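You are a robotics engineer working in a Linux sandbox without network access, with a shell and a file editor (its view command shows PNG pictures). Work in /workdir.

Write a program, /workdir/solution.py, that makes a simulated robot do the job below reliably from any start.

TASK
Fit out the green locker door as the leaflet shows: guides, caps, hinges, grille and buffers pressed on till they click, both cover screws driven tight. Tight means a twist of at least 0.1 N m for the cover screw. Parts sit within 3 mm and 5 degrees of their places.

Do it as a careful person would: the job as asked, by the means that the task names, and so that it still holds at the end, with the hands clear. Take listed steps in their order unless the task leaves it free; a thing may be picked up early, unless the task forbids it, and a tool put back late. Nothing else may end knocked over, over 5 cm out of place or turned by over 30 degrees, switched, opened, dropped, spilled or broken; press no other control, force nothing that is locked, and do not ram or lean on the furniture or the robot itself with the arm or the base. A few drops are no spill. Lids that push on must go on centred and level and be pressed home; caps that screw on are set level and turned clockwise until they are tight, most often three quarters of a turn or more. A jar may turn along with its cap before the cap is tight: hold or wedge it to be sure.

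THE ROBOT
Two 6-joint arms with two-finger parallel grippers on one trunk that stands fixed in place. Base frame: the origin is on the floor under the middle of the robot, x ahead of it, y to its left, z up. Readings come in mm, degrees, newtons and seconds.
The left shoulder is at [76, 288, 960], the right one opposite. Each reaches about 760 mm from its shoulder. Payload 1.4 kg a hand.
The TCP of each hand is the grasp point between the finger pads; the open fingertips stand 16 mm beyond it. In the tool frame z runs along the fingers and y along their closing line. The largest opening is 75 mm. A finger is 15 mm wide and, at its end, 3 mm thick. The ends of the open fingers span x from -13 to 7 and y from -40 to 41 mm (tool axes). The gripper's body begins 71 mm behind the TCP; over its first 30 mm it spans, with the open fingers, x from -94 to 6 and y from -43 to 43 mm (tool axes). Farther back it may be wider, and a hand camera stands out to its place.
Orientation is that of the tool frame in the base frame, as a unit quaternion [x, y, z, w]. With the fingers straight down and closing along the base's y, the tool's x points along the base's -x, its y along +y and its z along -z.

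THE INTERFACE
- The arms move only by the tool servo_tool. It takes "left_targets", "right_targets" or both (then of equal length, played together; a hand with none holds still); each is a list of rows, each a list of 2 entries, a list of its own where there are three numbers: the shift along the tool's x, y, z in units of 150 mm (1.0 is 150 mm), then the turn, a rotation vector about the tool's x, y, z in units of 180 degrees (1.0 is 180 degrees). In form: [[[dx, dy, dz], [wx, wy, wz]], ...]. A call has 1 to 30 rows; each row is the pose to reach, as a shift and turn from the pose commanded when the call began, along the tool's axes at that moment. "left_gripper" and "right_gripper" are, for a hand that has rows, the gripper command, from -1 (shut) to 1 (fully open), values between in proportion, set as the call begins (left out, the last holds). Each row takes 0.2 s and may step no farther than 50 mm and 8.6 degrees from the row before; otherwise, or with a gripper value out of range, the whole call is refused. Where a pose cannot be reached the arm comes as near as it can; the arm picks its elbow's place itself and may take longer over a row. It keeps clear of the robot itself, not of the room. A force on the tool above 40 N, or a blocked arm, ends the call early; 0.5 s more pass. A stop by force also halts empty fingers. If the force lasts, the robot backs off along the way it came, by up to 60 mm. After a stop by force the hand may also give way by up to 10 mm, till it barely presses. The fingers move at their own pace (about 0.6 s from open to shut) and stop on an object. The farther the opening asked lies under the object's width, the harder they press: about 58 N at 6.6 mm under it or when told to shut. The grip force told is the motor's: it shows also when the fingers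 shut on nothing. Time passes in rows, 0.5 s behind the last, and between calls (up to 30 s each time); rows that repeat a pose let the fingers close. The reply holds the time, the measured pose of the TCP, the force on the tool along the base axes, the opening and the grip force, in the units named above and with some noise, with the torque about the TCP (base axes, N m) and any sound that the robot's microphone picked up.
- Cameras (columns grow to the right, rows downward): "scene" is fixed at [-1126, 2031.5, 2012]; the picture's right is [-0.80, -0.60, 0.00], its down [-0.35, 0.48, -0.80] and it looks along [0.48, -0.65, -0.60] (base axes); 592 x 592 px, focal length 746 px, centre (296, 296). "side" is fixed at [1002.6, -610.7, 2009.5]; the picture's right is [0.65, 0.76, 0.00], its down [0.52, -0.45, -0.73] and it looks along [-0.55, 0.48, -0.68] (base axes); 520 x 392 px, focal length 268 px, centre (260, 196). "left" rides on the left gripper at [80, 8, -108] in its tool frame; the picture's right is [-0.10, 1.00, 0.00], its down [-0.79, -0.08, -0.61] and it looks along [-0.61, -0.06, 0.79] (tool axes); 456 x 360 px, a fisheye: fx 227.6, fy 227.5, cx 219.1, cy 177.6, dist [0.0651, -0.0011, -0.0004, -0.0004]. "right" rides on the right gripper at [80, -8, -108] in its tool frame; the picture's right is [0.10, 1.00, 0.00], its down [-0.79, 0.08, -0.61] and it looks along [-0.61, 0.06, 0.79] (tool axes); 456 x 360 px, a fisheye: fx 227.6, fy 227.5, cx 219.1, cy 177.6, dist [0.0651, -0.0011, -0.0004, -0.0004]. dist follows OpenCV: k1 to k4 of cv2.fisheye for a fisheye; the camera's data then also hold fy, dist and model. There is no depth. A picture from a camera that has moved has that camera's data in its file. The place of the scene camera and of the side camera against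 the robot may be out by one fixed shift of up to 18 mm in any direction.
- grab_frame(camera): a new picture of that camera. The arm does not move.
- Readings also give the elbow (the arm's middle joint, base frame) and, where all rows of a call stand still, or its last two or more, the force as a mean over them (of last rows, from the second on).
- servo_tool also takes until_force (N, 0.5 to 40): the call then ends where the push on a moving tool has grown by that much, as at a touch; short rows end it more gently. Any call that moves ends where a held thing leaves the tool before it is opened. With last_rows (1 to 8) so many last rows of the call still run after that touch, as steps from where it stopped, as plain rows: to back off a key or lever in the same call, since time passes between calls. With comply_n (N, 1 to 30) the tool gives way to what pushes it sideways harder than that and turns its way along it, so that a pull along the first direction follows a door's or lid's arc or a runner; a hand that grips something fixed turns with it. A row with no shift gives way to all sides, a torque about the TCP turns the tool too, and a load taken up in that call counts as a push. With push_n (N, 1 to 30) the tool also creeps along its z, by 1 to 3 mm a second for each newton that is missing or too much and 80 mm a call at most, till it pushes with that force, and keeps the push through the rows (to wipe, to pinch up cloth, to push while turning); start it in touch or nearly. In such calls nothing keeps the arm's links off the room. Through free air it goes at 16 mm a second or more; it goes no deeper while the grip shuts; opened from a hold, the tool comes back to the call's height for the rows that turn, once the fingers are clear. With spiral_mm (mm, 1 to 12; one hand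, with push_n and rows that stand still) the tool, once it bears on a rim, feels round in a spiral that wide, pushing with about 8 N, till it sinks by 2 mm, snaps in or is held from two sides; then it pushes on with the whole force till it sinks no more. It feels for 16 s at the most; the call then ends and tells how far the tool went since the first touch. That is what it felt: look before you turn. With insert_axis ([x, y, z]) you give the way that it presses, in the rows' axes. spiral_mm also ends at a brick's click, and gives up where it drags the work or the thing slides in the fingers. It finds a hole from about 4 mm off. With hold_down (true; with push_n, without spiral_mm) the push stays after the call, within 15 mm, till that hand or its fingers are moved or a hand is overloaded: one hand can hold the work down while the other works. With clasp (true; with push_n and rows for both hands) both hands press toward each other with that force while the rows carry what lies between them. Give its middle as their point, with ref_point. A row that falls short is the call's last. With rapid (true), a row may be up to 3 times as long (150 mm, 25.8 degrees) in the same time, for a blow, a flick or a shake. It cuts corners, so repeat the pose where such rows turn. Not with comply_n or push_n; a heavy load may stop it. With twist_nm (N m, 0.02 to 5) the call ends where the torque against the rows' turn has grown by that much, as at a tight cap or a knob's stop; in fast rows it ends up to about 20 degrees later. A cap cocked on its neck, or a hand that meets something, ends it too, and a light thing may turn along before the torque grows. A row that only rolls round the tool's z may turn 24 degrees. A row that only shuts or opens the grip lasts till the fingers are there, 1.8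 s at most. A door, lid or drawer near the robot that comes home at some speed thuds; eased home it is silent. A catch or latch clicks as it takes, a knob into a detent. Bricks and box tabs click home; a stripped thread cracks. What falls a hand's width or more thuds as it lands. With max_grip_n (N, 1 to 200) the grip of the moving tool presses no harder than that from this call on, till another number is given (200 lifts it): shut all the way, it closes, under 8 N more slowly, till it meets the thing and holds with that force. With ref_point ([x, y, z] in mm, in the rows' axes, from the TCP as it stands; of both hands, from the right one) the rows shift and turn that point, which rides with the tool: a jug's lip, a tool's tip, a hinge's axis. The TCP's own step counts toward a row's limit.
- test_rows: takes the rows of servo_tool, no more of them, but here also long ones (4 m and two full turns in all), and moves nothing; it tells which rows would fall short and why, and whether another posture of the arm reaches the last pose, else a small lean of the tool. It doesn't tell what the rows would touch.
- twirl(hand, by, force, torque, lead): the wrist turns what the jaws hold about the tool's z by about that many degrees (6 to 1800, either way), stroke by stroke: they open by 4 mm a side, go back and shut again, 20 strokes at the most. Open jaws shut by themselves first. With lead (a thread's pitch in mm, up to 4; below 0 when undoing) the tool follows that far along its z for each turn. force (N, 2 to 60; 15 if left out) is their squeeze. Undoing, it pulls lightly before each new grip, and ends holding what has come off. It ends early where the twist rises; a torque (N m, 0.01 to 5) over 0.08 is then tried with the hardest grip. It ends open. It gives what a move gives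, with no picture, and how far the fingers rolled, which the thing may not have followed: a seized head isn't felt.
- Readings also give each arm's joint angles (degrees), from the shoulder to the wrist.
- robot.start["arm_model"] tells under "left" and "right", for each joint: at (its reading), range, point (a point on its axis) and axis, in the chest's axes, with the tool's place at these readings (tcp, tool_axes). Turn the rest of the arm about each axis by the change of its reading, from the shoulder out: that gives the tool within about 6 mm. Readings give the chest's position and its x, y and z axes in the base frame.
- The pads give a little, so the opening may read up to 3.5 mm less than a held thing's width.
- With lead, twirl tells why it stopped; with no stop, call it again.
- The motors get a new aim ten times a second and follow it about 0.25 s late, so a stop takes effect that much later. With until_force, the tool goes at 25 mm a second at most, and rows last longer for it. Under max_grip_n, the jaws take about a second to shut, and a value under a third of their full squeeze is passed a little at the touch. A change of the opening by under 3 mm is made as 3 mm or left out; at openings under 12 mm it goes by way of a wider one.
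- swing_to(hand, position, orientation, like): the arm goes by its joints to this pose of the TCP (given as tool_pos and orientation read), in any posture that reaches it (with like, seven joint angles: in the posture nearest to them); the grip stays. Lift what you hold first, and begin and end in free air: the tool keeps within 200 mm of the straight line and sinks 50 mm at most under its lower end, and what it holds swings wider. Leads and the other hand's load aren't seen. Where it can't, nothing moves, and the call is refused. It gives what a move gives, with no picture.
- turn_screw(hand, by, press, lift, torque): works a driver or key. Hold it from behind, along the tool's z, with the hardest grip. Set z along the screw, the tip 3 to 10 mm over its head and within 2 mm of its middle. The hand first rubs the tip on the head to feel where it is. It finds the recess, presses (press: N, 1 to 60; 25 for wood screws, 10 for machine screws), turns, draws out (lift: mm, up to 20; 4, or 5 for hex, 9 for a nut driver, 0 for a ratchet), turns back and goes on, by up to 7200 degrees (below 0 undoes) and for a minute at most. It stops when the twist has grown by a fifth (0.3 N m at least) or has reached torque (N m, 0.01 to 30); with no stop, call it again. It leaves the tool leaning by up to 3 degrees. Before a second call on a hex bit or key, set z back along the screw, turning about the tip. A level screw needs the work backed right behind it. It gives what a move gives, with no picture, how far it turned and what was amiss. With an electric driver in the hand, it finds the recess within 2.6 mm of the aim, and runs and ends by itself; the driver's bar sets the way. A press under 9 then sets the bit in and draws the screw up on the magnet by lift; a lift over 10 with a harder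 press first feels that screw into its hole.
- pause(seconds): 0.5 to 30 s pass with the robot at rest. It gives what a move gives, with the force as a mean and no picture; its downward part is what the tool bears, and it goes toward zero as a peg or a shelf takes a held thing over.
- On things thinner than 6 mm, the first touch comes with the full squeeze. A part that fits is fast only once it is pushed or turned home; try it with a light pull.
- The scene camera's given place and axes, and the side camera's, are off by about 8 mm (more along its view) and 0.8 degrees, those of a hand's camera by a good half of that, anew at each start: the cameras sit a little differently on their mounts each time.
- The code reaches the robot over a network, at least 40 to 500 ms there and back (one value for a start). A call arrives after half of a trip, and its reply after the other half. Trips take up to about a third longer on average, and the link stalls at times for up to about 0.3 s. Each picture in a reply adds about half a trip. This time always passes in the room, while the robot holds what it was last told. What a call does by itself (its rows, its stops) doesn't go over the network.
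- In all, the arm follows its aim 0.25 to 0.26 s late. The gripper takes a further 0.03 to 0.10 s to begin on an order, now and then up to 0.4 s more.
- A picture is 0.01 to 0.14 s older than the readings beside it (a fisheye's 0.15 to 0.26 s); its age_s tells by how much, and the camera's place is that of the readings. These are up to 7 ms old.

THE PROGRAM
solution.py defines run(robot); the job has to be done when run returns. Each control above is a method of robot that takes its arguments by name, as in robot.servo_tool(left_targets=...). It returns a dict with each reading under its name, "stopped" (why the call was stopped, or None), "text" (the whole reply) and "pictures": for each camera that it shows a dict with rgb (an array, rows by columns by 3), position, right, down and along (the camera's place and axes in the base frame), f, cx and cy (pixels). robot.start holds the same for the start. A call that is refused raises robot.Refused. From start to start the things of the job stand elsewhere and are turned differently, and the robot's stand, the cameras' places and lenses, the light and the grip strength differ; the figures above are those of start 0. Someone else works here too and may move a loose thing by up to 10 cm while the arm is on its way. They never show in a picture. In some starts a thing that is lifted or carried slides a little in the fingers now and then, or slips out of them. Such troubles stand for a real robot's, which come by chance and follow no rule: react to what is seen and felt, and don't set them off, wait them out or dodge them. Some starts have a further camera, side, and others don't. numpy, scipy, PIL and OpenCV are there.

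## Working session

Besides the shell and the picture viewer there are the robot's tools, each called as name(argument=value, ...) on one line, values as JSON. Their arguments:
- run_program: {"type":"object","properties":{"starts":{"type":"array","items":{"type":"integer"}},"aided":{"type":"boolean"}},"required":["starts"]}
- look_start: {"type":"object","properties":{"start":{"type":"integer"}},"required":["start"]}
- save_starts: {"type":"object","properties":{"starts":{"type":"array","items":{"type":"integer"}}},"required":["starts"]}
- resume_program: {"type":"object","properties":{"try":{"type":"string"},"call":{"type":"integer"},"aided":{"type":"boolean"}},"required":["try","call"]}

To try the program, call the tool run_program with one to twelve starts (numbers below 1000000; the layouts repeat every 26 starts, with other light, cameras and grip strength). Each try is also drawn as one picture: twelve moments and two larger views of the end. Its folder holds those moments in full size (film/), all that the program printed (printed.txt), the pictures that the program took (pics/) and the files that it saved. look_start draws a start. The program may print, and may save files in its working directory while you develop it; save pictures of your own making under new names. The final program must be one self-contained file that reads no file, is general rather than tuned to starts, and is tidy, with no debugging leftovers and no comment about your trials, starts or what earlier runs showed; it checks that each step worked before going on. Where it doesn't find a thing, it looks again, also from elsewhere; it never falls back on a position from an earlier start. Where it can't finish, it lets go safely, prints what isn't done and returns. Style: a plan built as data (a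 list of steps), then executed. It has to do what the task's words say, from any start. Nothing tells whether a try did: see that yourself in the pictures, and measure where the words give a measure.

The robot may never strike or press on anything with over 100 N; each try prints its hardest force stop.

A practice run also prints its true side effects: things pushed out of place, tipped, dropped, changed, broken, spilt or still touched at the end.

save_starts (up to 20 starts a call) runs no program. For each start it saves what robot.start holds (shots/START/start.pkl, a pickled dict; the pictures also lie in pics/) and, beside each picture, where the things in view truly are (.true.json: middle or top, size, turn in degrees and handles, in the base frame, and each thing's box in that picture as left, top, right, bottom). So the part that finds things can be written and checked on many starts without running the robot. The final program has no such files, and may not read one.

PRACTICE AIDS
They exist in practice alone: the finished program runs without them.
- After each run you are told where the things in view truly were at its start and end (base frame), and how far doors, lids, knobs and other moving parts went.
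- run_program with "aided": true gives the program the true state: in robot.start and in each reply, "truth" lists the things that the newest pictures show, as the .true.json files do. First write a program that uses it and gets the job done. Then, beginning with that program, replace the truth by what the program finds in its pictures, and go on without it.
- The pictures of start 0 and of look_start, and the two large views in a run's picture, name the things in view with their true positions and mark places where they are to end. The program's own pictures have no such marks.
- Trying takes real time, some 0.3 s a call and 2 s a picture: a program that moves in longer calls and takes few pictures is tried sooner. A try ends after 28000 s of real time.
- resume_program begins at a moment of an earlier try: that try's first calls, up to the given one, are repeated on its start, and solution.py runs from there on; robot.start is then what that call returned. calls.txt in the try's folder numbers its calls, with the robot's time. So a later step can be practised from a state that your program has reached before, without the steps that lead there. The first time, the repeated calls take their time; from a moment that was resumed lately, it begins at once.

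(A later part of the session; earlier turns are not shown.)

```bash
cd /workdir; cat src/76_fitting.py
```

```text
# ---------------------------------------------------------------- fitting parts

MOVES = 50
# Where fingertips may press on a part, and how far apart.
PRESS_POINTS = {"grille": ((0, 0, 16.2), 26), "hinge": ((-2, 0, 2.5), 0), "stiffener": ((0, 0, 15.7), 14)}
FINGERTIP = np.array([(x, y, 16.7) for x in (-5.5, 6.3) for y in (-2.6, 2.6)])
SQUARE, SCREW_HEAD, THREAD = 8, 10.5, 6
COVER_TOP = FLOOR + 33.6
TWIST = 0.17
# The tries at a seat: how the aim is shifted along the camera's line of sight, and whether the hand then feels around.
PECKS = [(0, False), (0, False), (1, True), (-1, False), (0, True), (1.8, False), (-1.8, False)]


def height(arm, seat):
    """How far the load is above where it would be in the seat."""
    log("  height", offset(arm.pose @ arm.load.pose, seat))  #DBG
    return carry(arm.pose @ arm.load.pose - seat, arm.load.part.kind.feet)[:, 2].max()


def riding(seat, host):
    """A seat on a part that can turn in its own, moved along with that part."""
    return shifted(seat, (carry(host.pose @ inverse(host.seat), seat[:3, 3]) - seat[:3, 3]) * (1, 1, 0))


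class Fitter(Handler):
    """Carries out the steps of the job."""

    def named(self, name):
        return next(part for part in self.parts if part.kind.name == name)

    def routes(self, step, part, shunned=None, highest=FLOOR):
        return Routes(part.kind, step.goals(), self.arms, Room(self.bodies(part), shunned), highest, step.pressed_in_hand)

    def gather(self, _):
        """Bring far parts nearer, while the empty door lets the hands reach out low over it."""
        for part in [part for part in self.parts if part.kind.pinches and remoteness(self.arms, part.centre) > 10]:
            step = next(step for step in PLAN if step.name == part.kind.name)
            with contextlib.suppress(Trouble):
                self.work(step, part, self.routes(step, part, highest=0), aside=True)

    def fit(self, step):
        """Bring the loose part for which that is easiest to the step's place, and see that it sits there."""
        loose = [part for part in self.parts if part.kind.name == step.name and not part.fitted] or [self.search(step.name)]
        offers = [(part, self.routes(step, part)) for part in loose]
        self.work(step, *min(offers, key=lambda offer: offer[1].best_pick(offer[0].pose)[0]))

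    def work(self, step, part, routes=None, aside=False):
        """Take the next move that the part's state calls for, till it is fitted, or only set aside on the board."""
        routes, presses = routes or self.routes(step, part), 0
        shunned = routes.room.shunned
        for _ in range(MOVES):
            holder, self.attempt = next((arm for arm in self.arms if arm.load), None), None
            try:
                if holder and aside:
                    return self.lay_down(holder, routes.room, routes.any_place(holder))
                if holder:
                    self.deliver(holder, step, routes)
                elif not part.sure:
                    part = self.search(step.name, part)
                elif step.name in PRESS_POINTS and within(part.kind.apart(part.pose, step.seat), *(14, 20) if presses < 4 else (2.3, 3.5)):
                    presses += 1
                    if not (step.framed and presses == 2 and self.edge_in(part, step, routes.room)):
                        self.press(part, step, shunned, presses > 2)
                else:
                    presses = 0
                    self.fetch(part, routes)
            except Mishap as mishap:
                log("  MISHAP", mishap)  #DBG
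                self.back_off()
                if self.attempt is not None:
                    shunned.append(self.attempt)
                    routes = self.routes(step, part, shunned, routes.highest)
            if part.fitted:
                return None
        raise Trouble(f"the {step.name} does not go home")

    def fetch(self, part, routes):
        """Take a part in the hold that its best route starts with, or else in any way that gets it out, or else shove it."""
        cost, hold, tool = routes.best_pick(part.pose)
        log(" fetch %.1f" % cost, part.centre, describe(routes, hold, tool))  #DBG
        if np.isfinite(cost) and routes.room.wariness(tool) < 1.5:
            arm, grip = divmod(hold, len(routes.grips.poses))
            part.pose = tool @ inverse(routes.grips.poses[grip])
            return self.take(self.arms[arm], part, tool, routes.grips.widths[grip], hold)
        grips = rough_grips(part, self.arms, routes.room)
        if not grips or grips[0][0] > 2.2:
            grips = sorted(grips + [grip for side in BOTH for grip in rough_grips(part, self.arms, routes.room, 2.7 * side)], key=first)
        log(" rough", [round(each[0], 1) for each in grips[:3]])  #DBG
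        handy = grips and grips[0][0] < 2.2 + 2 * (len(routes.room.shunned) % 3 == 2)
        pushes = [] if handy else shoves(part, self.arms, routes.room, easing_shifts(part, self.arms, routes.room))
        if pushes:
            log(" shove %.1f" % pushes[0][0], pushes[0][1].hand, pushes[0][2][:3, 2], *pushes[0][3:])  #DBG
            self.shove(pushes[0][1], part, *pushes[0][2:])
            return routes.room.shunned.append(self.attempt)
        if not grips:
            raise Trouble(f"no hand can take the {part.kind.name}")
        _, arm, tool, gap = grips[0]
        return self.take(arm, part, tool, gap - 6)

    def deliver(self, arm, step, routes):
        """Bring the load to its place, or lay it down where it can be taken in a better way."""
        pose, goal = (None, None) if arm.load.hold is None else routes.best_place(arm.load.hold)
        log(" deliver", goal, None if pose is None else pose[:3, 3])  #DBG
        if goal is None:
            self.lay_down(arm, routes.room, routes.any_place(arm) if pose is None else pose)
        else:
            self.insert(arm, step, routes.room, pose, goal > 0)

    def insert(self, arm, step, room, seat, leans):
        """Lower the load into its seat, aiming anew while it stands on the rim, and let go. A leaning one is not pressed."""
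        part, load, aim = arm.load.part, arm.load, seat
        rim = part.kind.filling[:, 2].min() - room.tight.clearance(carry(seat, part.kind.filling))
        back = unit(seat[:3, 2] * (1, 1, 0)) if leans and step.framed else 0 * Z
        for tries, (peck, feeling) in enumerate(PECKS):
            view, aim = self.hover(arm, room, aim if step.on else seat, rim + (7 if tries else 10))
            if step.on:
                aim = riding(seat, self.track(self.named(step.on), [view]))
            ray, self.attempt = unit(view.camera[:3, 3] - aim[:3, 3]), aim @ inverse(load.pose)
            shift = (rim - 0.7) * Z + peck * unit(ray * (1, 1, 0)) * 0.6 / max(ray[2], 0.35) - 1.5 * back
            arm.ease_to(shifted(self.attempt, shift), np.clip(part.kind.model.radius, 25, 120))
            if back.any():
                arm.ease_to(shifted(self.attempt, shift * (1, 1, 0)))
                arm.creep(arm.pose, 3.5 * back)
            else:
                arm.push(min(step.push, 5), 10)
                self.press_home(arm, step, aim, rim, feeling and strut(arm.pose) < 35, leans)
                arm.push(1, 4)
            if arm.clicked or self.is_down(arm, step, aim, rim):
                self.release(arm)
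                return self.inspect(arm, part, step)
        load.hold, part.seen_close = None, False
        raise Mishap(f"the {step.name} did not find its seat")

    def press_home(self, arm, step, seat, rim, feeling, leans):
        """Push on a load that is not yet home, and feel around for the seat if that is wanted."""
        def short():
            return not arm.clicked and (step.clicks or height(arm, seat) > 1.5)

        def entered():
            return height(arm, seat) < rim - 3 or (step.clicks and rim < 6)

        if short() and feeling and not entered():
            arm.push(8, 10, spiral_mm=8)
        if short() and entered() and not leans:
            centre = carry(arm.load.pose, arm.load.part.kind.centre)
            if step.clicks:
                arm.bear(step.push, centre)
            else:
                arm.push(9)
            if short() and feeling:
                arm.push(8, 10, spiral_mm=4)
            if short() and step.clicks and height(arm, seat) < 2.5:
                arm.bear(step.push + 5, centre)

    def is_down(self, arm, step, seat, rim):
        """Look whether the load is down in its seat, and has not only turned in the fingers.

        If it stands on the rim, that tells how low it hangs, which a picture along the camera's ray does not."""
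        view, kind = self.look(arm), arm.load.part.kind
        above, pose = height(arm, seat), arm.pose @ arm.load.pose
        if step.clicks and abs(above) < 3.3:
            self.find_load(view)
            miss = kind.apart(arm.pose @ arm.load.pose, seat)
            return within(miss, 4, 7) and not (step.framed and miss[0] < -2.5)
        if not step.clicks and above < max(3.3, 0.45 * rim):
            return np.hypot(*kind.apart(pose, seat)[:2]) < 7
        if abs(rim - above) < rim / (2 if step.clicks else 5):
            ray = unit(view.camera[:3, 3] - carry(pose, kind.centre))
            arm.load.pose = inverse(arm.pose) @ shifted(pose, 0.8 * (rim - above) * ray)
        return False

    def track(self, host, views):
        """Find how far a part has turned in its seat, and take along those that are hooked on it."""
        loads = [(arm.load.part.kind.model, arm.pose @ arm.load.pose) for arm in self.arms if arm.load]
        for scales in ((), (4, 2), (2, 1), (1, 1)):
            others = FURNITURE + self.bodies(host) + loads
            host.pose = fit_body(host.kind.model, host.pose, views, lambda _: others, np.array([0.2, 0.2, 0.02, 0.02, 0.02, 5]), scales)
            for part in self.parts:
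                if part.host is host:
                    part.pose = riding(part.seat, host)
        log("  host", offset(host.pose, host.seat))  #DBG
        [show(self, view, host, "host") for view in views]  #DBG
        return host

    def inspect(self, arm, part, step):
        """Look at a part that has been let go at its place, and note whether it sits there."""
        kind, views, clicked = part.kind, [self.look(arm)], arm.clicked
        seat = min((step.seat @ turn for turn in kind.symmetry), key=lambda pose: np.linalg.norm(offset(pose, part.pose)[3:]))
        part.seat, part.host, released = seat, step.on and self.named(step.on), part.pose
        if part.host:
            seat = riding(seat, self.track(part.host, views))
        views += [view for eye in carry(seat, kind.eyes) for view in self.look_at(eye, [])]
        starts = [shifted(seat, 4 * Z), released, *kind.twins(released)[:not clicked]]
        starts += [shifted(seat, (x, 0, 3)) for x in (-6, 6) if step.framed and not clicked]
        starts += [nudged(seat, np.r_[0, 0, 0, 3 * unit(np.cross(Z, eye - carry(seat, kind.centre)))], eye) for eye in carry(seat, kind.eyes)]
        starts += [shifted(seat, (0, y, 0)) for y in (-8, 8) if len(kind.eyes)]
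        for _ in range(3):
            evidence = [self.evidence(view, part) for view in views]
            home = refined(kind, seat, evidence, (2, 1, 1), False, 0.12)
            free = ranked(refined(kind, pose, evidence, (4, 2, 2, 1, 1), False, 0.6) for pose in starts)[0]
            miss, astray = kind.apart(home.pose, seat), kind.apart(free.pose, seat)
            unrivalled = within(astray, 2, 3.5) or free.score < (1.15 if np.hypot(*astray[:2]) < 4.5 else 1.03) * home.score + 3
            sits = home.sharpness > 0.3 and home.score > 2.5 and within(miss, 2, 3.5) and unrivalled
            sits = sits or (clicked and (home.sharpness > 0.5 or len(views) > 2 and free.sharpness < home.sharpness + 0.5))
            log("  inspect", sits, arm.clicked, home.info, miss, free.info, kind.apart(free.pose, seat))  #DBG
            show(self, views[-1], home if sits else free, "ok" if sits else "bad")  #DBG
            if sits or len(views) > 2:
                break
            views += self.look_at(carry(seat, kind.centre), views)
        part.pose, part.host = (nudged(seat, miss * LEVEL), part.host) if sits else (free.pose, None)
        part.sure, part.fitted, part.level = sits or free.sharpness > 0.5, sits and (clicked or not step.clicks), False

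    def square(self, step):
        """Take the follower by its square and turn it back, if hooking the rods on has turned it."""
        part = self.named(step.name)
        for _ in range(5):
            views = self.look_at(part.centre, [])
            views += self.look_at(part.centre, views)
            turn = offset(part.seat, self.track(part, views).pose) * (0, 0, 0, 0, 0, 1)
            if abs(turn[5]) < 2:
                return
            room = Room(self.bodies(part))
            holds, widths = holds_at(part.kind, [part.pose], self.arms, room, 10), grips_of(part.kind).widths
            holds = holds.only(widths[holds.holds % len(widths)] == SQUARE)
            if not len(holds.costs):
                break
            arm, tool = self.arms[holds.holds[holds.costs.argmin()] // len(widths)], squared(holds.tools[holds.costs.argmin()])
            self.travel(arm, shifted(tool, HOVER * Z), SQUARE + 8)
            self.look(arm)
            arm.glide(shifted(tool, 7 * Z), 40)
            arm.ease_to(tool)
            with self.pinching(arm, SQUARE, SQUARE + 8):
                arm.glide(nudged(arm.pose, turn, part.centre), 20, still=2)
            part.pose = nudged(part.pose, turn)
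            arm.glide(shifted(arm.pose, HOVER * Z), 40)
        raise Trouble("the follower stays turned")

    def fingertips_on(self, part, room):
        """The arm, the pose and the opening with which its fingertips best press on a part."""
        (point, spread), offers = PRESS_POINTS[part.kind.name], []
        for opening in {spread, 0}:
            leans = np.array(list(itertools.product(range(-90, 91, 10), range(0, 54, 3), (0,) if opening else range(-36, 37, 9))))
            tools = np.array([frame(turn=rot(heading * Z) @ rot(roll * X) @ leaning(0, pitch)) for heading, pitch, roll in leans])
            tips = carry(tools, FINGERTIP)
            lowest = np.exp(-5 * (tips - tips.min(1, keepdims=True))[..., 2:])
            spot = carry(part.pose, point)
            tools[:, :3, 3] = spot - (tips * lowest).sum(1) / lowest.sum(1)
            sagged = np.array([nudged(tool, np.r_[-3 * Z, 10 * np.cross(-Z, tool[:3, :3] @ STRUT)], spot) for tool in tools])
            spare = np.minimum(room.for_rest(tools, opening), room.for_rest(sagged, opening))
            costs = 2 * np.array([reach_cost(arm, tools) for arm in self.arms]) + np.abs(leans) @ (1 / 300, 1 / 300, 1 / 150)
            costs += 0.6 * (strut(tools) / 45) ** 2 + ramp(spare, 8, -2) + 0.3 * (opening < spread) + room.wariness(tools)
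            costs += 0.4 * sum(tips < -3 for tips in room.for_tips(tools, opening, reliefs=[room.tight, room.exact.grown(3), room.loose]))
            costs[:, (room.for_tips(tools, opening, reliefs=[room.close])[0] < -3) | (spare < -2)] = np.inf
            hand, best = np.unravel_index(costs.argmin(), costs.shape)
            log("  fingertips %.1f" % costs.min(), "%.0f" % self.arms[hand].reach(tools[best])[1], hand, opening, leans[best], "strut %.0f spare %.0f" % (strut(tools[best]), spare[best]))  #DBG
            offers.append((costs.min(), self.arms[hand], tools[best], opening))
        if np.isinf(min(offers, key=first)[0]):
            raise Mishap(f"no fingertip reaches the {part.kind.name}")
        return min(offers, key=first)[1:]

    def edge_in(self, part, step, room):
        """Shove a part that rests on the wall of its frame in by its edge. False if that is not called for or cannot be done."""
        miss = part.kind.apart(step.seat, part.pose)[:3] * (1, 1, 0)
        pushes = shoves(part, self.arms, room, [(1, miss + unit(miss))]) if np.linalg.norm(miss) > 3 else []
        pushes = [push for push in pushes if not push[-1]]
        if pushes:
            log(" edge in %.1f" % pushes[0][0], pushes[0][1].hand, pushes[0][2][:3, 2], *pushes[0][3:])  #DBG
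            self.shove(pushes[0][1], part, *pushes[0][2:])
            self.inspect(pushes[0][1], part, step)
        return bool(pushes)

    def press(self, part, step, shunned, feeling):
        """Slide a part that lies on its seat into line with the fingertips, and press it home if it was nearly in line."""
        arm, tool, opening = self.fingertips_on(part, Room(self.bodies(), shunned))
        grip = inverse(part.pose) @ tool
        self.travel(arm, shifted(tool, HOVER * Z), opening)
        part.pose = refined(part.kind, part.pose, [self.evidence(self.look(arm), part)], (2, 1, 1), False, 0.15).pose
        arm.glide(shifted(part.pose @ grip, 9 * Z), 40)
        arm.ease_to(shifted(part.pose @ grip, Z))
        arm.clicked, miss = False, part.kind.apart(step.seat, part.pose) * LEVEL
        log("  press", part.kind.apart(step.seat, part.pose))  #DBG
        if not within(part.kind.apart(step.seat, part.pose), 2.3, 3.5):
            if step.framed and angle_between(part.pose[:3, 2], Z) > 3.5 and not feeling:
                miss[:2] += 2.5 * unit(part.pose[:2, 2])
            goal = nudged(arm.pose, 1.1 * miss, part.centre)
            arm.push(2, 6)
            arm.wipe(goal)
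            part.pose = nudged(part.pose, miss / 2, part.centre)
            if feeling and not (arm.clicked or step.framed) and strut(arm.pose) < 35:
                arm.push(8, 10, spiral_mm=3)
        if within(miss, 2.5, 4) and not arm.clicked:
            shunned.append(tool)
            arm.bear(step.push + 2 + 5 * feeling, carry(inverse(grip), PRESS_POINTS[step.name][0]))
        part.fitted = arm.clicked
        arm.rise(HOVER * Z)
        self.inspect(arm, part, step)

    def stroke(self, place):
        """The arm and its poses for the longest clockwise stroke with the fingertips on a screw's head."""
        headings, offers = np.arange(150, -151, -7.5), []
        for arm, lean in itertools.product(self.arms, range(0, 36, 5)):
            pad = leaning(0, lean) @ np.array([(0.4 + min(lean, 15) / 5, 0, 15), (6.3, 0, 16.7)]).T
            tool = frame((-pad[0, 0], 0, COVER_TOP + 1.4 - pad[2, 1]), leaning(0, lean))
            tools = np.array([frame(np.multiply(place, (1, 1, 0)), heading * Z) @ tool for heading in headings])
            runs = [list(run) for fine, run in itertools.groupby(range(len(tools)), (arm.reach(tools)[1] > 4).__getitem__) if fine]
            for run in runs:
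                spare = max(0, len(run) - 25) // 2
                offers.append((min(len(run), 25) - lean * 0.4, arm, tools[run[spare:len(run) - spare]]))
        if not offers:
            raise Trouble("no hand reaches a cover screw")
        return max(offers, key=first)[1:]

    def drive(self, step):
        """Turn a screw in between the fingertips, stroke by stroke, till two strokes in a row meet the twist."""
        screw = min((part for part in self.parts if part.seat is not None), key=lambda part: np.linalg.norm(part.seat[:3, 3] - step.seat[:3, 3]))
        arm, tools = self.stroke(step.place)
        self.travel(arm, shifted(tools[0], 16 * Z), 22)
        if self.head_height(arm, screw) is None and not screw.sure:
            self.work(step, self.search(step.name, screw))
            raise Mishap("a cover screw was out of its hole")
        turned, stops = 0, 0
        while stops < 2:
            if turned > 400 * THREAD + 1000:
                raise Mishap("a cover screw does not get tight")
            arm.ease_to(tools[0])
            screw.sure = False
            with self.pinching(arm, SCREW_HEAD, 22):
                screw.sure = True
                free = arm.follow([arm.joints_for(tool) for tool in tools[1:]], twist_nm=TWIST)
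                done = int(np.argmin([np.linalg.norm(offset(tool, arm.pose)[3:]) for tool in tools]))
            turned, stops = turned + max(7.5 * done, 30), 0 if free else 1 + stops * (done < 5)
            log("  stroke", turned, stops, offset(arm.pose, tools[done]))  #DBG
            if stops < 2:
                arm.follow([arm.joints_for(shifted(tool, 2.5 * Z)) for tool in tools[done::-1]], still=3)
                if turned % 900 < 7.5 * len(tools):
                    self.look(arm)
        self.withdraw(arm, 22)
        if self.head_height(arm, screw) != 0 and turned < 330 * THREAD:
            raise Mishap("a cover screw is stuck before it is home")

    def head_height(self, arm, screw):
        """Look how much of a screw's thread is still out. None if the screw is not seen in its hole."""
        evidence = [self.evidence(self.look(arm), screw)]
        heads = {height: judged(screw.kind, shifted(screw.seat, (height - THREAD) * Z), evidence) for height in range(0, THREAD + 1, 2)}
        height = max(heads, key=lambda height: heads[height].score)
        log("  heads", *[head.info for head in heads.values()])  #DBG
        show(self, evidence[0].view, heads[height], "screw")  #DBG
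        screw.pose = heads[height].pose
        return height if heads[height].score > 2 else None

    def finish(self):
        """Lay down what is still held, and take the hands away."""
        for arm in self.arms:
            with contextlib.suppress(Trouble):
                if arm.load:
                    part, arm.load.hold = arm.load.part, None
                    routes = Routes(part.kind, [(part.pose, 0)], self.arms, Room(self.bodies()))
                    self.lay_down(arm, routes.room, routes.any_place(arm))
        for arm in self.arms:
            with contextlib.suppress(Trouble):
                self.park(arm)
```

```bash
cd /workdir; cat src/66_routes.py
```

```text
# ---------------------------------------------------------------- grips and routes

ROLL = 5
RELEASE = 3.5
EASY_REACH = 645
TIP_POINTS = GRIPPERS["left"][1].solids[0].edge_points(5) * (1, 1.15, 1) + 2 * Z
HEEL = Solid([(x, y, z) for x, z in ((-48, -29.5), (-58, -39), (-94, -49), (-94, -68), (-48, -68)) for y in (0, 21)])
SHANK_POINTS = np.concatenate([solid.edge_points(12) for solid in (*GRIPPERS["left"][1].solids[1:3], HEEL)])
BODY_POINTS = np.concatenate([box((-94, 6), span(45), (-101, -68.5)).edge_points(16),
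                              box((74, 96), span(19), (-126, -104)).edge_points(10)])


def finger_points(points, *gaps):
    """Points of one finger, on both fingers at these openings."""
    return np.concatenate([(points + Y * np.asarray(gap)[..., None, None] / 2) * (1, side, 1) for gap in gaps for side in BOTH], -2)


class Grips:
    """The ways to hold a kind of part, as poses of the tool in its frame. The pinch lies at one of several places on the pads."""

    def __init__(self, kind):
        rolls = np.array([frame(turn=Y * angle) for angle in range(0, 360, ROLL)])
        ways = [(pinch, side, pad) for pinch in kind.pinches for side in BOTH for pad in pinch.pads]
        poses, costs = [], []
        for pinch, side, (x, z, cost) in ways:
            poses.append(frame(pinch.centre, turn_onto(Y, side * pinch.axis)) @ rolls @ frame((-x, 0, -z)))
            fingers = carry(poses[-1], finger_points(np.r_[TIP_POINTS, SHANK_POINTS], pinch.width + 1.5))
            room = np.minimum(kind.model.distance(fingers).min(1), kind.model.distance(carry(poses[-1], BODY_POINTS)).min(1) - 3)
            deeper = carry(poses[-1], finger_points(TIP_POINTS + 2.5 * Z, pinch.width + 1.5))
            foot_hidden = (poses[-1][:, :3, 3] * poses[-1][:, :3, 0]).sum(1) > 30
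            costs.append(np.where(room > 0, pinch.cost + cost + 0.5 * (kind.model.distance(deeper).min(1) < 0) + 0.4 * foot_hidden, np.inf))
        self.poses, self.costs = np.concatenate(poses), np.concatenate(costs)
        self.axes = np.repeat([pinch.axis for pinch, _, _ in ways], len(rolls), 0)
        self.widths = np.repeat([pinch.width for pinch, _, _ in ways], len(rolls))
        self.ways = ways  #DBG


grips_of = functools.cache(Grips)


class Room:
    """The space that some bodies on the furniture leave for a hand, and the hand's poses that have led to mishaps."""

    def __init__(self, bodies, shunned=None):
        self.exact, self.shunned = copy.deepcopy(GROUND), [] if shunned is None else shunned
        for body in bodies:
            self.exact.add(*body)
        self.close, self.tight, self.loose = (self.exact.grown(margin) for margin in (1, 2, 5))

    def for_tips(self, tools, *gaps, reliefs=None):
        """How far the fingertips could sink from these poses, with a narrow and with a wide berth."""
        tips = carry(tools, finger_points(TIP_POINTS, *gaps).astype(np.float32))
        return [relief.clearance(tips) for relief in reliefs or (self.tight, self.loose)]

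    def for_rest(self, tools, gap):
        """How far the rest of the hand could sink."""
        return np.minimum(*(self.loose.clearance(carry(tools, points.astype(np.float32)))
                            for points in (finger_points(SHANK_POINTS, gap), BODY_POINTS)))

    def cost(self, tools, width):
        opened = min(width + 2 * RELEASE, WIDEST)
        (tips, berth), rest = self.for_tips(tools, width, opened), self.for_rest(tools, opened)
        cost = 0.6 * ramp(tips, 3, -0.5) ** 2 + 0.3 * (berth < -1) + 0.6 * ramp(rest, 12, 2) ** 2
        return np.where((tips > -0.5) & (rest > 2), cost + self.wariness(tools), np.inf)

    def wariness(self, tools):
        return sum(np.exp(-(((tools - pose) / (0.3, 0.3, 0.3, 15)) ** 2).sum((-2, -1))) for pose in self.shunned)

    def opening(self, tool, width):
        """The widest of some openings around this width for which the fingertips have room."""
        openings = [min(width + 2 * slack, WIDEST) for slack in (8, 6, RELEASE)]
        room = [min(self.for_tips(tool, width, (width + each) / 2, each)[0], self.for_rest(tool, each), 1) for each in openings]
        return next(each for each, clear in zip(openings, room) if clear >= room[-1] - 0.3)

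    def free_spots(self, width, highest, count=18):
        """Places on the board, or as high up as the door's floor, with this much bare ground around them, the roomiest first."""
        grid = level_grid(BOARD.low, BOARD.high, 4, 0)
        heights = self.tight.at(grid)
        bare = (cv2.morphologyEx(heights, cv2.MORPH_GRADIENT, np.ones((3, 3))) < 0.5) & (heights > -1) & (heights < highest + 0.2)
        room = cv2.distanceTransform(np.pad(bare, 1).astype(np.uint8), cv2.DIST_L2, 5)[1:-1, 1:-1] * 4 + 4
        spots = []
        while len(spots) < count and room.max() > width:
            spots.append(grid[np.unravel_index(room.argmax(), room.shape)])
            room[np.linalg.norm(grid - spots[-1], axis=-1) < 65] = 0
        return spots


def ramp(values, start, end):
    return np.clip((values - start) / (end - start), 0, 1)


def reach_cost(arm, tools):
    """How awkward it is for the arm to come down on these poses."""
    above = tools.copy()
    above[:, 2, 3] += 30
    margin = np.minimum(arm.reach(tools)[1], arm.reach(above)[1] + 0.5)
    return np.where(margin > 1, 0.6 * ramp(margin, 12, 1) ** 2, np.inf)


@dataclass
class Holds:
    """Ways to have a part in a hand at some places: which place, which arm and grip, the tool's pose and the cost."""
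    places: np.ndarray
    holds: np.ndarray
    tools: np.ndarray
    costs: np.ndarray

    @staticmethod
    def joined(many):
        return Holds(*map(np.concatenate, zip(*(vars(each).values() for each in many))))

    def only(self, chosen):
        return Holds(*(values[chosen] for values in vars(self).values()))


def rolled(holds, steps):
    """The holds that are turned by so many steps about the closing line."""
    return holds + (holds + steps) % (360 // ROLL) - holds % (360 // ROLL)


def cheapest(keys, costs, size):
    best = np.full(size, np.inf)
    np.minimum.at(best, keys, costs)
    return best


def holds_at(kind, poses, arms, room, slant, counted=0):
    """The holds of a part at these poses, with the closing line no steeper than the slant."""
    grips, poses = grips_of(kind), np.reshape(poses, (-1, 1, 4, 4))
    batch = max(1, 400000 // (len(kind.symmetry) * len(grips.poses)))
    if len(poses) > batch:
        return Holds.joined([holds_at(kind, poses[k:k + batch], arms, room, slant, k) for k in range(0, len(poses), batch)])
    if kind.symmetry is ROUND:
        spins = np.arctan2(poses[:, 0, 2, 1], poses[:, 0, 2, 0]) + np.pi / 2
        poses = poses @ np.reshape([frame(turn=Z * np.degrees(spin)) for spin in spins], poses.shape)
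    poses = (poses @ np.array(kind.symmetry)).reshape(-1, 4, 4).astype(np.float32)
    upward, slopes = (poses[:, 2, :3] @ grips.poses[:, :3, k].T.astype(np.float32) for k in (2, 1))
    needed = (np.arange(len(poses)) % len(kind.symmetry) == 0)[:, None] | (grips.axes[:, 2] == 0)
    rows, picks = np.nonzero((upward < -0.55) & (np.abs(slopes) < np.sin(np.radians(slant))) & np.isfinite(grips.costs) & needed)
    tools = poses[rows] @ grips.poses[picks].astype(np.float32)
    corners = carry(tools, np.array([(6.3, 0, 16.7), (-5.5, 0, 16.7), (96, 0, -104), (-94, 0, -49)], np.float32))
    likely = np.flatnonzero(GROUND.clearance(corners) > -4)
    costs = np.full((len(arms), len(tools)), np.inf)
    costs[:, likely] = [reach_cost(arm, tools[likely]) for arm in arms]
    for width in np.unique(grips.widths):
        mine = np.flatnonzero(np.isfinite(costs).any(0) & (grips.widths[picks] == width))
        for some in np.array_split(mine, 1 + len(mine) // 500):
            costs[:, some] += room.cost(tools[some], width)
    costs += grips.costs[picks] + 0.25 * (upward[rows, picks] + 1) + 1.5 * np.abs(slopes[rows, picks])
    hands, chosen = np.nonzero(np.isfinite(costs))
    return Holds(counted + rows[chosen] // len(kind.symmetry), hands * len(grips.poses) + picks[chosen], tools[chosen], costs[hands, chosen])


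class Routes:
    """The cheapest ways to bring a part from any hold to one of its goals, with put-downs on the way where they help."""

    LEG = 1.2

    def __init__(self, kind, goals, arms, room, highest=FLOOR, pressed=False):
        self.kind, self.arms, self.room, self.highest, self.grips = kind, arms, room, highest, grips_of(kind)
        self.size = len(arms) * len(self.grips.poses)
        self.stops, self.spots, self.drops, self.rests = None, [], {}, None
        self.ends = holds_at(kind, [pose for pose, _ in goals], arms, room, 45)
        self.ends.costs += np.array([cost for _, cost in goals])[self.ends.places] + (2.5 if pressed else 0.4) * (strut(self.ends.tools) / 45) ** 2
        self.to_go = cheapest(self.ends.holds, self.ends.costs, self.size)

    def allow_stops(self):
        """Let the routes take in put-downs, in which the part may be let go with a tilt that it will lose."""
        kind, poses, steadiness = self.kind, [], []
        width = min(kind.model.radius, np.median(kind.model.high - kind.model.low) / 2 + 12)
        self.spots = self.room.free_spots(width, self.highest) or self.room.free_spots(width / 2, self.highest)
        for spot in self.spots:
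            for rest, steady in kind.rests:
                for pose in kind.headings(rest, 15) if steady > 10 else ():
                    pose = shifted(pose, spot + Z * self.room.exact.at(spot))
                    points = carry(pose, kind.filling[::7])
                    if np.ptp(self.room.loose.at(points)) < 0.5 and np.ptp(self.room.exact.at(points)) < 0.5:
                        poses.append(pose)
                        steadiness.append(steady)
        stops = self.stops = holds_at(kind, poses, self.arms, self.room, 37 if kind.name == "hinge" else 12)
        steady, direct = np.array(steadiness), self.to_go
        tipping = {tilt: np.where(steady / 2 > abs(tilt) * ROLL * (1 + (steady < 15)), (1.5 + 10 * abs(tilt)) / steady, np.inf) for tilt in range(-3, 4)}
        for _ in range(5):
            onward = cheapest(stops.places, stops.costs + self.to_go[stops.holds], len(poses))
            self.drops = {tilt: self.LEG + cost + onward for tilt, cost in tipping.items()}
            self.to_go = np.min([direct] + [cheapest(stops.holds, stops.costs + costs[stops.places], self.size)[rolled(np.arange(self.size), tilt)]
                                            for tilt, costs in self.drops.items()], 0)
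        self.rests = np.reshape(poses, (-1, 4, 4)), onward

    def best_pick(self, pose):
        """The cost of the best route from this pose, its first hold and the tool's pose for that."""
        picks = holds_at(self.kind, [pose], self.arms, self.room, 37)
        if not len(picks.costs):
            return np.inf, None, None
        if self.stops is None and (picks.costs + self.to_go[picks.holds]).min() > self.LEG + 0.8:
            self.allow_stops()
        costs = picks.costs + self.to_go[picks.holds]
        return costs.min(), picks.holds[costs.argmin()], squared(picks.tools[costs.argmin()])

    def best_place(self, hold):
        """Where a part in this hold goes next: its pose, and the number of the goal, or None for a put-down."""
        offers = [(self.ends.costs[k], self.ends, k) for k in np.flatnonzero(self.ends.holds == hold)]
        offers += [(self.stops.costs[k] + costs[self.stops.places[k]], self.stops, k)
                   for tilt, costs in self.drops.items() for k in np.flatnonzero(self.stops.holds == rolled(hold, tilt))]
        cost, each, k = min(offers, key=first, default=(np.inf, None, None))
        if np.isinf(cost):
            return None, None
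        return squared(each.tools[k]) @ inverse(self.grips.poses[hold % len(self.grips.poses)]), each.places[k] if each is self.ends else None

    def onward_costs(self, poses):
        """The cost of going on after a part is let go in these poses, all over one spot."""
        rests, onward = self.rests
        near = np.linalg.norm(carry(rests, self.kind.centre[None])[:, 0, :2] - carry(poses[0], self.kind.centre)[:2], axis=1) < 5
        turns = (rests[near, None] @ np.array(self.kind.symmetry))[..., :3, :3]
        angles = np.degrees(np.arccos(np.clip((np.einsum("pij,rsij->prs", poses[:, :3, :3], turns).max(2) - 1) / 2, -1, 1)))
        return np.min(onward[near] + angles / 15, axis=1, initial=10)

    def any_place(self, arm):
        """A pose on free ground in which the hand can leave its load, however it holds it, and from which a route goes on."""
        if self.stops is None:
            self.allow_stops()
        load, kind, room, offers = arm.load, self.kind, self.room, []
        floors = np.array([(rest @ turn)[2, :3] for rest, steadiness in kind.rests for turn in kind.symmetry if steadiness > -1])
        for lean, spot in itertools.product(range(-35, 51, 5), self.spots):
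            poses = np.array([frame(turn=leaning(heading, lean)) @ load.pose for heading in range(-150, 151, 15)])
            poses[:, :3, 3] += spot - carry(poses, kind.centre[None])[:, 0]
            points = carry(poses, kind.skin[::3])
            poses[:, 2, 3] -= room.exact.clearance(points)
            tools = poses @ inverse(load.pose)
            drops = np.maximum(0, 0.5 - room.for_tips(tools, load.width, load.width + 2 * RELEASE)[0])
            tools[:, 2, 3] += drops
            tilt = np.degrees(np.arccos(np.clip(floors @ poses[0, 2, :3], -1, 1).max()))
            costs = (reach_cost(arm, tools) + room.cost(tools, load.width) + np.ptp(room.loose.at(points), axis=1)
                     + drops / 3 + tilt / 25 + abs(lean - 5) / 100 + 0.7 * self.onward_costs(poses))
            offers.append((costs.min(), tools[costs.argmin()] @ load.pose))
        cost, pose = min(offers, key=first, default=(np.inf, None))
        log(" any place %.1f" % cost)  #DBG
        if np.isinf(cost):
            raise Trouble(f"there is no room to lay the {kind.name} down")
        return pose


def on_pads(points, inset):
    """Which points, in the tool's frame, lie between the pads by at least the inset."""
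    x, z = points[..., 0], points[..., 2]
    return (x < 6.3 - inset) & (z < 16 - inset) & (z > -12) & (x - z > -21.5 + 1.4 * inset)


def rough_grips(part, arms, room, bias=0):
    """Grips that need not fit a part's faces, for getting it out of a tight place: cost, arm, tool's pose and opening.

    With a bias, one finger comes down close along the part, to get between it and a wall."""
    kind = part.kind
    points = carry(part.pose, kind.filling[np.random.default_rng(0).permutation(len(kind.filling))[:900]]).astype(np.float32)
    found = []
    for heading in range(0, 360, 12):
        ahead, leans = rot(heading * Z)[:, 0], np.array(list(itertools.product(range(-40, 53, 6), range(-28, 29, 7))))
        turns = np.array([frame(turn=rot(heading * Z) @ rot(roll * X) @ leaning(0, pitch)) for pitch, roll in leans], np.float32)
        for along in np.linspace(-1, 1, 7) * min(0.7 * kind.model.radius, 14):
            tools, middle = turns.copy(), part.centre + along * ahead
            near = points[np.abs((points - middle) @ ahead) < 9]
            if len(near) < 20:
                continue
            tools[:, :3, 3] = middle - tools[:, :3, :3] @ (0, 0, 12)
            across = (near - tools[:, None, :3, 3]) @ tools[:, :3, 1:2]
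            tools[:, :3, 3] += tools[:, :3, 1] * ((across.max(1) + across.min(1)) / 2 + bias)
            gaps = np.ptp(across, axis=1)[:, 0] + 6
            sinks = np.minimum(room.for_tips(tools, gaps - 8, gaps, reliefs=[room.exact if bias else room.close])[0] - 0.8, room.for_rest(tools, gaps) - 2)
            tools[:, 2, 3] -= np.minimum(sinks, 3)
            reaches = np.array([reach_cost(arm, tools) for arm in arms])
            for k in np.flatnonzero(np.isfinite(reaches).any(0) & (gaps < WIDEST)):
                local = carry(inverse(tools[k]), points)
                held, around = local[on_pads(local, 1)], local[on_pads(local, -2.5)]
                if len(held) < 15:
                    continue
                sides = [held[side * held[:, 1] > (side * held[:, 1]).max() - 0.7] for side in BOTH]
                line = sides[0].mean(0) - sides[1].mean(0)
                wedge = max((side * around[:, 1]).max() - (side * held[:, 1]).max() for side in BOTH)
                spare = gaps[k] / 2 - np.abs(around[:, 1]).max()
                cost = (angle_between(line, Y) / 25) ** 2 + (wedge / 1.3) ** 2 + 8 / np.sqrt(len(held)) + abs(leans[k, 1]) / 50 + abs(along) / 30
                if spare + 0.7 * abs(bias) > 1.5 and line[1] > 3:
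                    found.append((cost + reaches[:, k].min() + room.wariness(tools[k]), arms[reaches[:, k].argmin()], squared(tools[k]), gaps[k]))
    found = sorted(found, key=first)[:150]
    return sorted(((cost + 0.5 * sum(tips < 0 for tips in room.for_tips(tool, gap, gap + 3)), arm, tool, gap)
                   for cost, arm, tool, gap in found), key=first)


def remoteness(arms, spot):
    """How far a spot lies beyond the easy reach of both arms."""
    return min(np.linalg.norm(arm.outward(spot)) for arm in arms) - EASY_REACH


def easing_shifts(part, arms, room):
    """Free ways along the ground to where a part would be nearer or less hemmed in, each with what it gains."""
    points, berths = carry(part.pose, part.kind.skin), [room.exact.grown(margin) for margin in (3, 6, 9, 12)]

    def hardship(shift):
        hemmed = sum(np.mean(berth.at(points + shift) > points[:, 2].min() + 3) for berth in berths)
        return max(remoteness(arms, part.centre + shift), 0) / 20 + hemmed + np.linalg.norm(shift) / 250

    for heading in range(0, 360, 20):
        way = rot(heading * Z)[:, 0]
        free = [way * length for length in (10, 25, 60, 120) if GROUND.at(part.centre + way * (length + 14)) >= TABLE
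                and room.exact.clearance(points + np.linspace(way * 4, way * length, 12)[:, None]).min() > -2]
        if free:
            shift = min(free, key=hardship)
            yield hardship(0 * Z) - hardship(shift), shift


def shoves(part, arms, room, shifts):
    """Ways to make one of these shifts with the shut fingertips: cost, arm, tool's first pose, its stroke, and whether it wipes over the top."""
    points, found = carry(part.pose, part.kind.skin) - part.centre, []
    top, crowded = points[points[:, 2] > points[:, 2].max() - 0.5].mean(0) * (1, 1, 0), copy.deepcopy(room.close)
    crowded.add(*part.body)
    for (gain, shift), arm in itertools.product(shifts, arms):
        way, outward = unit(shift), unit(arm.outward(part.centre))
        angles = np.mgrid[-45:46:15, 0:61:4, -90:91:15].reshape(3, -1).T
        turns = turn_onto(X, outward) @ Rotation.from_euler("ZYZ", angles * (1, -1, 1), degrees=True).as_matrix() @ DOWN
        starts = [(((points @ way).min() - gap) * way + beyond * outward, shift + (gap - 3) * way, gap / 40 - beyond / 15)
                  for gap, beyond in itertools.product((5, 9, 13), (0, 4))]
        for spot, stroke, cost in starts + [(top, 12 * way, 0)]:
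            tools = np.tile(np.eye(4), (len(turns), 1, 1))
            tools[:, :3, :3] = turns
            tools[:, :3, 3] = part.centre + spot + (points[:, 2].min() + 4) * Z - turns @ (0.4, 0, 15.5)
            near = np.flatnonzero(arm.reach(tools)[1] > 1)[::1 + 4 * (remoteness([arm], part.centre) < 0)]
            if gain <= 0 or not len(near):
                continue
            tools = tools[near]
            later = [frame(stroke * share) @ tools for share in (0, 0.3, 0.6, 1)]
            rise = np.maximum(2 - np.min([room.for_rest(each, 0) for each in later], 0), 1 - room.for_tips(later[-1], 0, reliefs=[room.close])[0])
            start = np.maximum(rise, 1 - room.for_tips(tools, 0, reliefs=[crowded])[0])
            tools[:, 2, 3] += start
            lifted = (room.for_tips(tools, 0, reliefs=[room.close])[0] < 1.1) & (start > rise + 2)
            costs = (np.maximum(reach_cost(arm, tools), reach_cost(arm, frame(stroke) @ tools)) + room.wariness(tools) - gain + cost
                     + 3 * (np.maximum(rise, 0) / np.ptp(points[:, 2])) ** 2 + np.clip((start - rise) / 2, 0, 1) + (start - rise) / 12
                     + 1.5 * lifted + np.abs(angles[near]) @ (1 / 300, 1 / 200, 1 / 400))
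            best = costs.argmin()
            found.append((costs[best], arm, tools[best], stroke, start[best] > rise[best] + 2))
    return sorted((each for each in found if np.isfinite(each[0])), key=first)
```

```bash
cd /workdir; cat dev/dbg.py dev/wrap.py dev/build.py; cat src/60_bench.py
```

```text
import numpy as np,time
np.set_printoptions(precision=1,suppress=True,linewidth=200)
LOG=None;T0=time.time()
SKIP=('left_','right_','chest','head','time_s','left joints','right joints')
def log(*a,**k):
    global LOG
    if LOG is None: LOG=open('trace.txt','w')
    print(*a,file=LOG,flush=True,**k)
def extra(r): return ' | '.join(l for l in r['text'].split('\n') if l and not l.startswith(SKIP+('stop',)))
def trace(arm,rows,options):
    r=arm.reply;h=arm.hand
    log('%6.1f'%r['time_s'],h[0],len(rows),{k.split('_',1)[1] if k.startswith(h) else k:np.round(v,2).tolist() for k,v in options.items() if k!='insert_axis'},arm.pose[:3,3],'F',arm.force,'Mz',r[h+'_ft_torque'][2],'gap',arm.gap,r[h+'_grip_force'],(r['stopped'] or '')[:110],extra(r))
N=[0]
def show(bench,view,part,tag):
    import cv2,lib,os
    from shape import overlay
    os.makedirs('o',exist_ok=True);N[0]+=1
    eye=lib.inverse(view.camera);c=view.project(part.centre);h=max(28,min(150,part.kind.model.radius*1.3*228/np.linalg.norm(view.camera[:3,3]-part.centre)))
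    B=[part.body]+lib.FURNITURE+lib.gripper_bodies(view.arm.hand,view.pose,view.gap)+[p.body for p in bench.parts if p.fitted and p.kind is not part.kind]
    im=overlay(view.lens,view.image(1).astype(np.float32),[(m,eye@T) for m,T in B],(c-h,c+h),max(1,int(round(130/h))),[0,1],gamma=.9)
    cv2.putText(im,'%d %s'%(N[0],tag),(2,12),0,.45,(0,255,255),1)
    cv2.imwrite('o/%03d%s.png'%(N[0],tag),im);log('   pic',N[0],'call',getattr(bench.robot,'n',0))
def describe(R,hold,tool):
    if hold is None: return ''
    G=len(R.grips.poses);g=hold%G;W=R.grips.ways[g//72]
    return '%s p%d pad%d pitch%d sl%d'%('lr'[hold//G],[p is W[0] for p in R.kind.pinches].index(True),list(W[0].pads).index(W[2]),np.degrees(np.arctan2(-tool[2,0],-tool[2,2])),np.degrees(np.arcsin(tool[2,1])))
CAP=[4600]
class Overtime(Exception): pass
class Counted:
    def __init__(s,robot,n=0): s.r=robot;s.n=n;s.start=robot.start;s.Refused=robot.Refused;s.truth={}
    def __getattr__(s,k):
        f=getattr(s.r,k)
        def g(**kw):
            r=f(**kw);s.n+=1
            if r.get('time_s',0)>CAP[0]: CAP[0]+=200;raise Overtime()
            return r
        return g
def kind_named(n):
    import lib;return lib.KINDS[n]
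def save(f,name,k):
    import pickle,copyreg,lib
    copyreg.pickle(lib.Kind,lambda k:(kind_named,(k.name,)))
    R=f.robot;T=[a.lens.tables for a in f.arms];f.robot=None
    for a in f.arms: a.robot=None;a.lens.tables={}
    pickle.dump((f,k,R.n),open(name,'wb'));f.robot=R
    for a,t in zip(f.arms,T): a.robot=R;a.lens.tables=t
def dev_run(robot,steps=None,resume=None,goon=True,patch=None):
    import lib,pickle,traceback
    if resume:
        f,k0,n=pickle.load(open(resume,'rb'));f.robot=R=Counted(robot,n)
        for a in f.arms: a.robot=R;a.read(robot.start)
        if patch: k0=patch(f) or k0
    else:
        R=Counted(robot);f=lib.Fitter(R);k0=0;f.survey()
        log('# surveyed',len(f.parts),'real %.0f cpu %.0f'%(time.time()-T0,time.process_time()),hwm())
    bad=[]
    for k,st in enumerate(lib.PLAN):
        if k<k0 or (steps is not None and k not in steps): continue
        save(f,'state%02d.pkl'%k,k);log('# %d %s %s call %d real %.0f cpu %.0f'%(k,st.action,st.name,R.n,time.time()-T0,time.process_time()))
        try: f.persist(getattr(f,st.action),st)
        except Exception as e:
            log('# FAILED',traceback.format_exc() if not isinstance(e,lib.Trouble) else e);bad.append('%d %s'%(k,e))
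            try: f.finish()
            except Exception: log(traceback.format_exc())
            if not goon or len(bad)>3 or isinstance(e,Overtime): break
    f.finish();save(f,'state99.pkl',99);log('# end real %.0f cpu %.0f'%(time.time()-T0,time.process_time()),hwm());print('failed:',bad)
import sys; sys.path.insert(0,'/workdir/dev')
import lib,dbg
def run(robot):
    dbg.dev_run(robot)
import glob,sys,re
def build(final=False):
    text=''.join(open(f).read() for f in sorted(glob.glob('/workdir/src/[0-9]*.py')))
    if final: text=''.join(l for l in text.splitlines(True) if '#DBG' not in l)
    return text
if __name__=='__main__':
    open('/workdir/dev/lib.py','w').write(build())
    if 'dbg' in sys.argv: open('/workdir/solution.py','w').write(build())
    if 'final' in sys.argv: open('/workdir/solution.py','w').write(build(True))


# ---------------------------------------------------------------- what the cameras see

CLEAR_OF_HAND = ((0, 0), (456, 280))


@dataclass(eq=False)
class Part:
    kind: Kind
    pose: np.ndarray
    score: float = 0.0
    merit: float = 0.0
    sharpness: float = 0.0
    level: bool = False
    sure: bool = True
    seen_close: bool = False
    fitted: bool = False
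    seat: np.ndarray | None = None
    host: "Part | None" = None

    @property
    def body(self):
        return self.kind.model, self.pose

    @property
    def centre(self):
        return carry(self.pose, self.kind.centre)

    @property
    def plainness(self):
        """Its merit, less where that rests on few pixels."""
        return self.merit * np.sqrt(np.clip(self.score / 35, 0, 1))


class View:
    """A picture from a hand, with the pose and the opening of that hand."""

    def __init__(self, arm, picture):
        self.arm, self.lens, self.pose, self.gap = arm, arm.lens, arm.pose, arm.gap
        self.joints, self.slack = arm.joints, arm.slack
        self.rgb = np.asarray(picture["rgb"], np.uint8)

    def image(self, scale):
        return self.rgb if scale == 1 else cv2.resize(self.rgb.astype(np.float32), None, fx=1 / scale, fy=1 / scale, interpolation=cv2.INTER_AREA)

    @property
    def camera(self):
        return self.pose @ self.arm.mount

    def blind(self):
        """Where the hand, or the edge of the lens, hides the room."""
        hidden = self.draw([], None, 1, 1).label[RIM:-RIM, RIM:-RIM] > 0
        hidden[CLEAR_OF_HAND[1][1] - 20:] = True
        hidden |= self.lens.table(1, 1)[2, RIM:-RIM, RIM:-RIM] < np.cos(np.radians(60))
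        return cv2.dilate(hidden.astype(np.uint8), np.ones((7, 7))) > 0

    def sees(self, points):
        u, v = np.clip(self.project(points), 0, self.lens.size - 1).astype(int).T
        return ~self.blind[v, u] & (np.minimum(np.minimum(u, v), self.lens.size[0] - 1 - u) > 0)

    def project(self, points):
        return self.lens.project(carry(inverse(self.camera), points))

    def plan(self, values, grid):
        """Values of the pixels, summed into the cells of a grid in the room."""
        pixels = self.project(grid).astype(np.float32)
        (a, b), (c, d) = np.moveaxis(np.gradient(pixels, axis=(0, 1)), -1, 1)
        return (cv2.remap(values, pixels, None, cv2.INTER_LINEAR).T * np.abs(a * d - b * c).T).T

    def draw(self, bodies, window, scale=1, fine=2):
        """A drawing of these bodies, and after them the hand."""
        eye = inverse(self.camera)
        bodies = bodies + gripper_bodies(self.arm.hand, self.pose, self.gap)
        return Drawing(self.lens, [(model, eye @ pose) for model, pose in bodies], window, scale, fine)

    def window(self, model, pose, margin=8):
        pixels = self.project(carry(pose, model.outline))
        return pixels.min(0) - margin, pixels.max(0) + margin


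def fit_mount(arm, views):
    """Find how the camera sits on its hand, from the fingers in its pictures."""
    given, step = nudged(arm.mount, np.array([0, 0, 0, 0, 0.5, 0])), np.zeros(6)
    for scale in (8, 4, 4, 2, 2, 1, 1):
        arm.mount = nudged(given, step)
        found = [(view.draw([], CLEAR_OF_HAND, scale).marks(view.image(scale), [1, 2]), frame((0, view.gap / 2, 0)))
                 for view in views]
        step, _ = least_squares(lambda x: np.concatenate(
            [marks.errors(arm.lens, inverse(nudged(given, x)) @ pose) for marks, pose in found]) / (1 + len(views)),
            [5, 4, 5, 0.3, 0.3, 0.3], step)
    arm.mount = nudged(given, step)


def fit_view(view, landmarks, others, prior, scales):
    """Move the view's pose till the landmarks lie where the picture shows them. Gives the information and the share that agree."""
    guess, step = view.pose, np.zeros(6)
    for scale in scales:
        marks = view.draw(landmarks + others, CLEAR_OF_HAND, scale).marks(view.image(scale), range(len(landmarks)))

        def errors(x):
            return marks.errors(view.lens, inverse(nudged(guess, x) @ view.arm.mount) @ landmarks[0][1]) / 3

        step, information = least_squares(errors, prior, step, knee=0.8)
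        view.pose = nudged(guess, step)
    return information, np.sum(np.abs(errors(step)) < 0.6) / (len(marks.spreads) + 10)


def fit_body(model, guess, views, others, prior, scales):
    """The pose near the guess at which the views show a body; others(view) lists what else is there.

    The body's size is left a little free, so that it does not decide how far away the body is."""
    middle, step = carry(guess, model.middle), np.zeros(7)
    prior = block_diag(prior if np.ndim(prior) == 2 else np.diag(np.square(prior)), 1.5 ** 2)
    for scale in scales:
        pose, found = nudged(guess, step[:6], middle), []
        for view in views:
            drawing = view.draw([(model, pose)] + others(view), view.window(model, pose, 4 + 2 * scale), scale)
            found.append((view.lens, inverse(view.camera), drawing.marks(view.image(scale), [0])))

        def errors(x):
            moved = nudged(guess, x[:6], middle) @ frame(-model.middle * x[6] / 100, np.eye(3) * (1 + x[6] / 100))
            return np.concatenate([marks.errors(lens, eye @ moved) / 2 for lens, eye, marks in found])

        step, _ = least_squares(errors, prior, step, knee=1.2, rounds=3)
    log("      size %.1f" % step[6]) if len(views) == 1 and 0 else 0  #DBG
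    return nudged(guess, step[:6], middle)


def level_grid(low, high, cell, height):
    grid = np.moveaxis(np.mgrid[low[0]:high[0]:cell, low[1]:high[1]:cell], 0, -1)
    return np.dstack([grid, np.broadcast_to(height, grid.shape[:2])])


def best_rectangle(plan, grid, low, high, headings):
    """The most that a rectangle can cover of a plan, and its pose there."""
    cell, best = grid[1, 0, 0] - grid[0, 0, 0], []
    around = np.moveaxis(np.mgrid[-40:41, -40:41], 0, -1) * cell
    for heading in headings:
        spots = around @ rot(heading * Z)[:2, :2]
        inside = ((spots > low) & (spots < high)).all(-1).astype(np.float32)
        scores = cv2.filter2D(plan, -1, inside, borderType=cv2.BORDER_CONSTANT)
        best.append((scores.max(), frame(grid[np.unravel_index(scores.argmax(), scores.shape)], heading * Z)))
    return max(best, key=first)


def find_kit(views):
    """The pose of the kit, in the frame of the views, at which the door best covers the green in their pictures."""
    masks, found = [], []
    for view in views:
        red, green, blue = np.moveaxis(cv2.blur(view.rgb + np.float32(8), (3, 3)), -1, 0)
        masks.append(np.clip((green / np.maximum(red, blue) - 1.06) * 20, -1, 1) * ~view.blind)
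    for height in range(670, 870, 10):
        grid = level_grid((150, -600), (950, 600), 6, height)
        plan = sum(view.plan(mask, grid) for view, mask in zip(views, masks))
        found.append(best_rectangle(plan, grid, DOOR.low[:2], DOOR.high[:2], range(-32, 33, 4)))
    score, pose = max(found, key=first)
    return shifted(pose, -DOOR.middle) if score > 8000 else None
```

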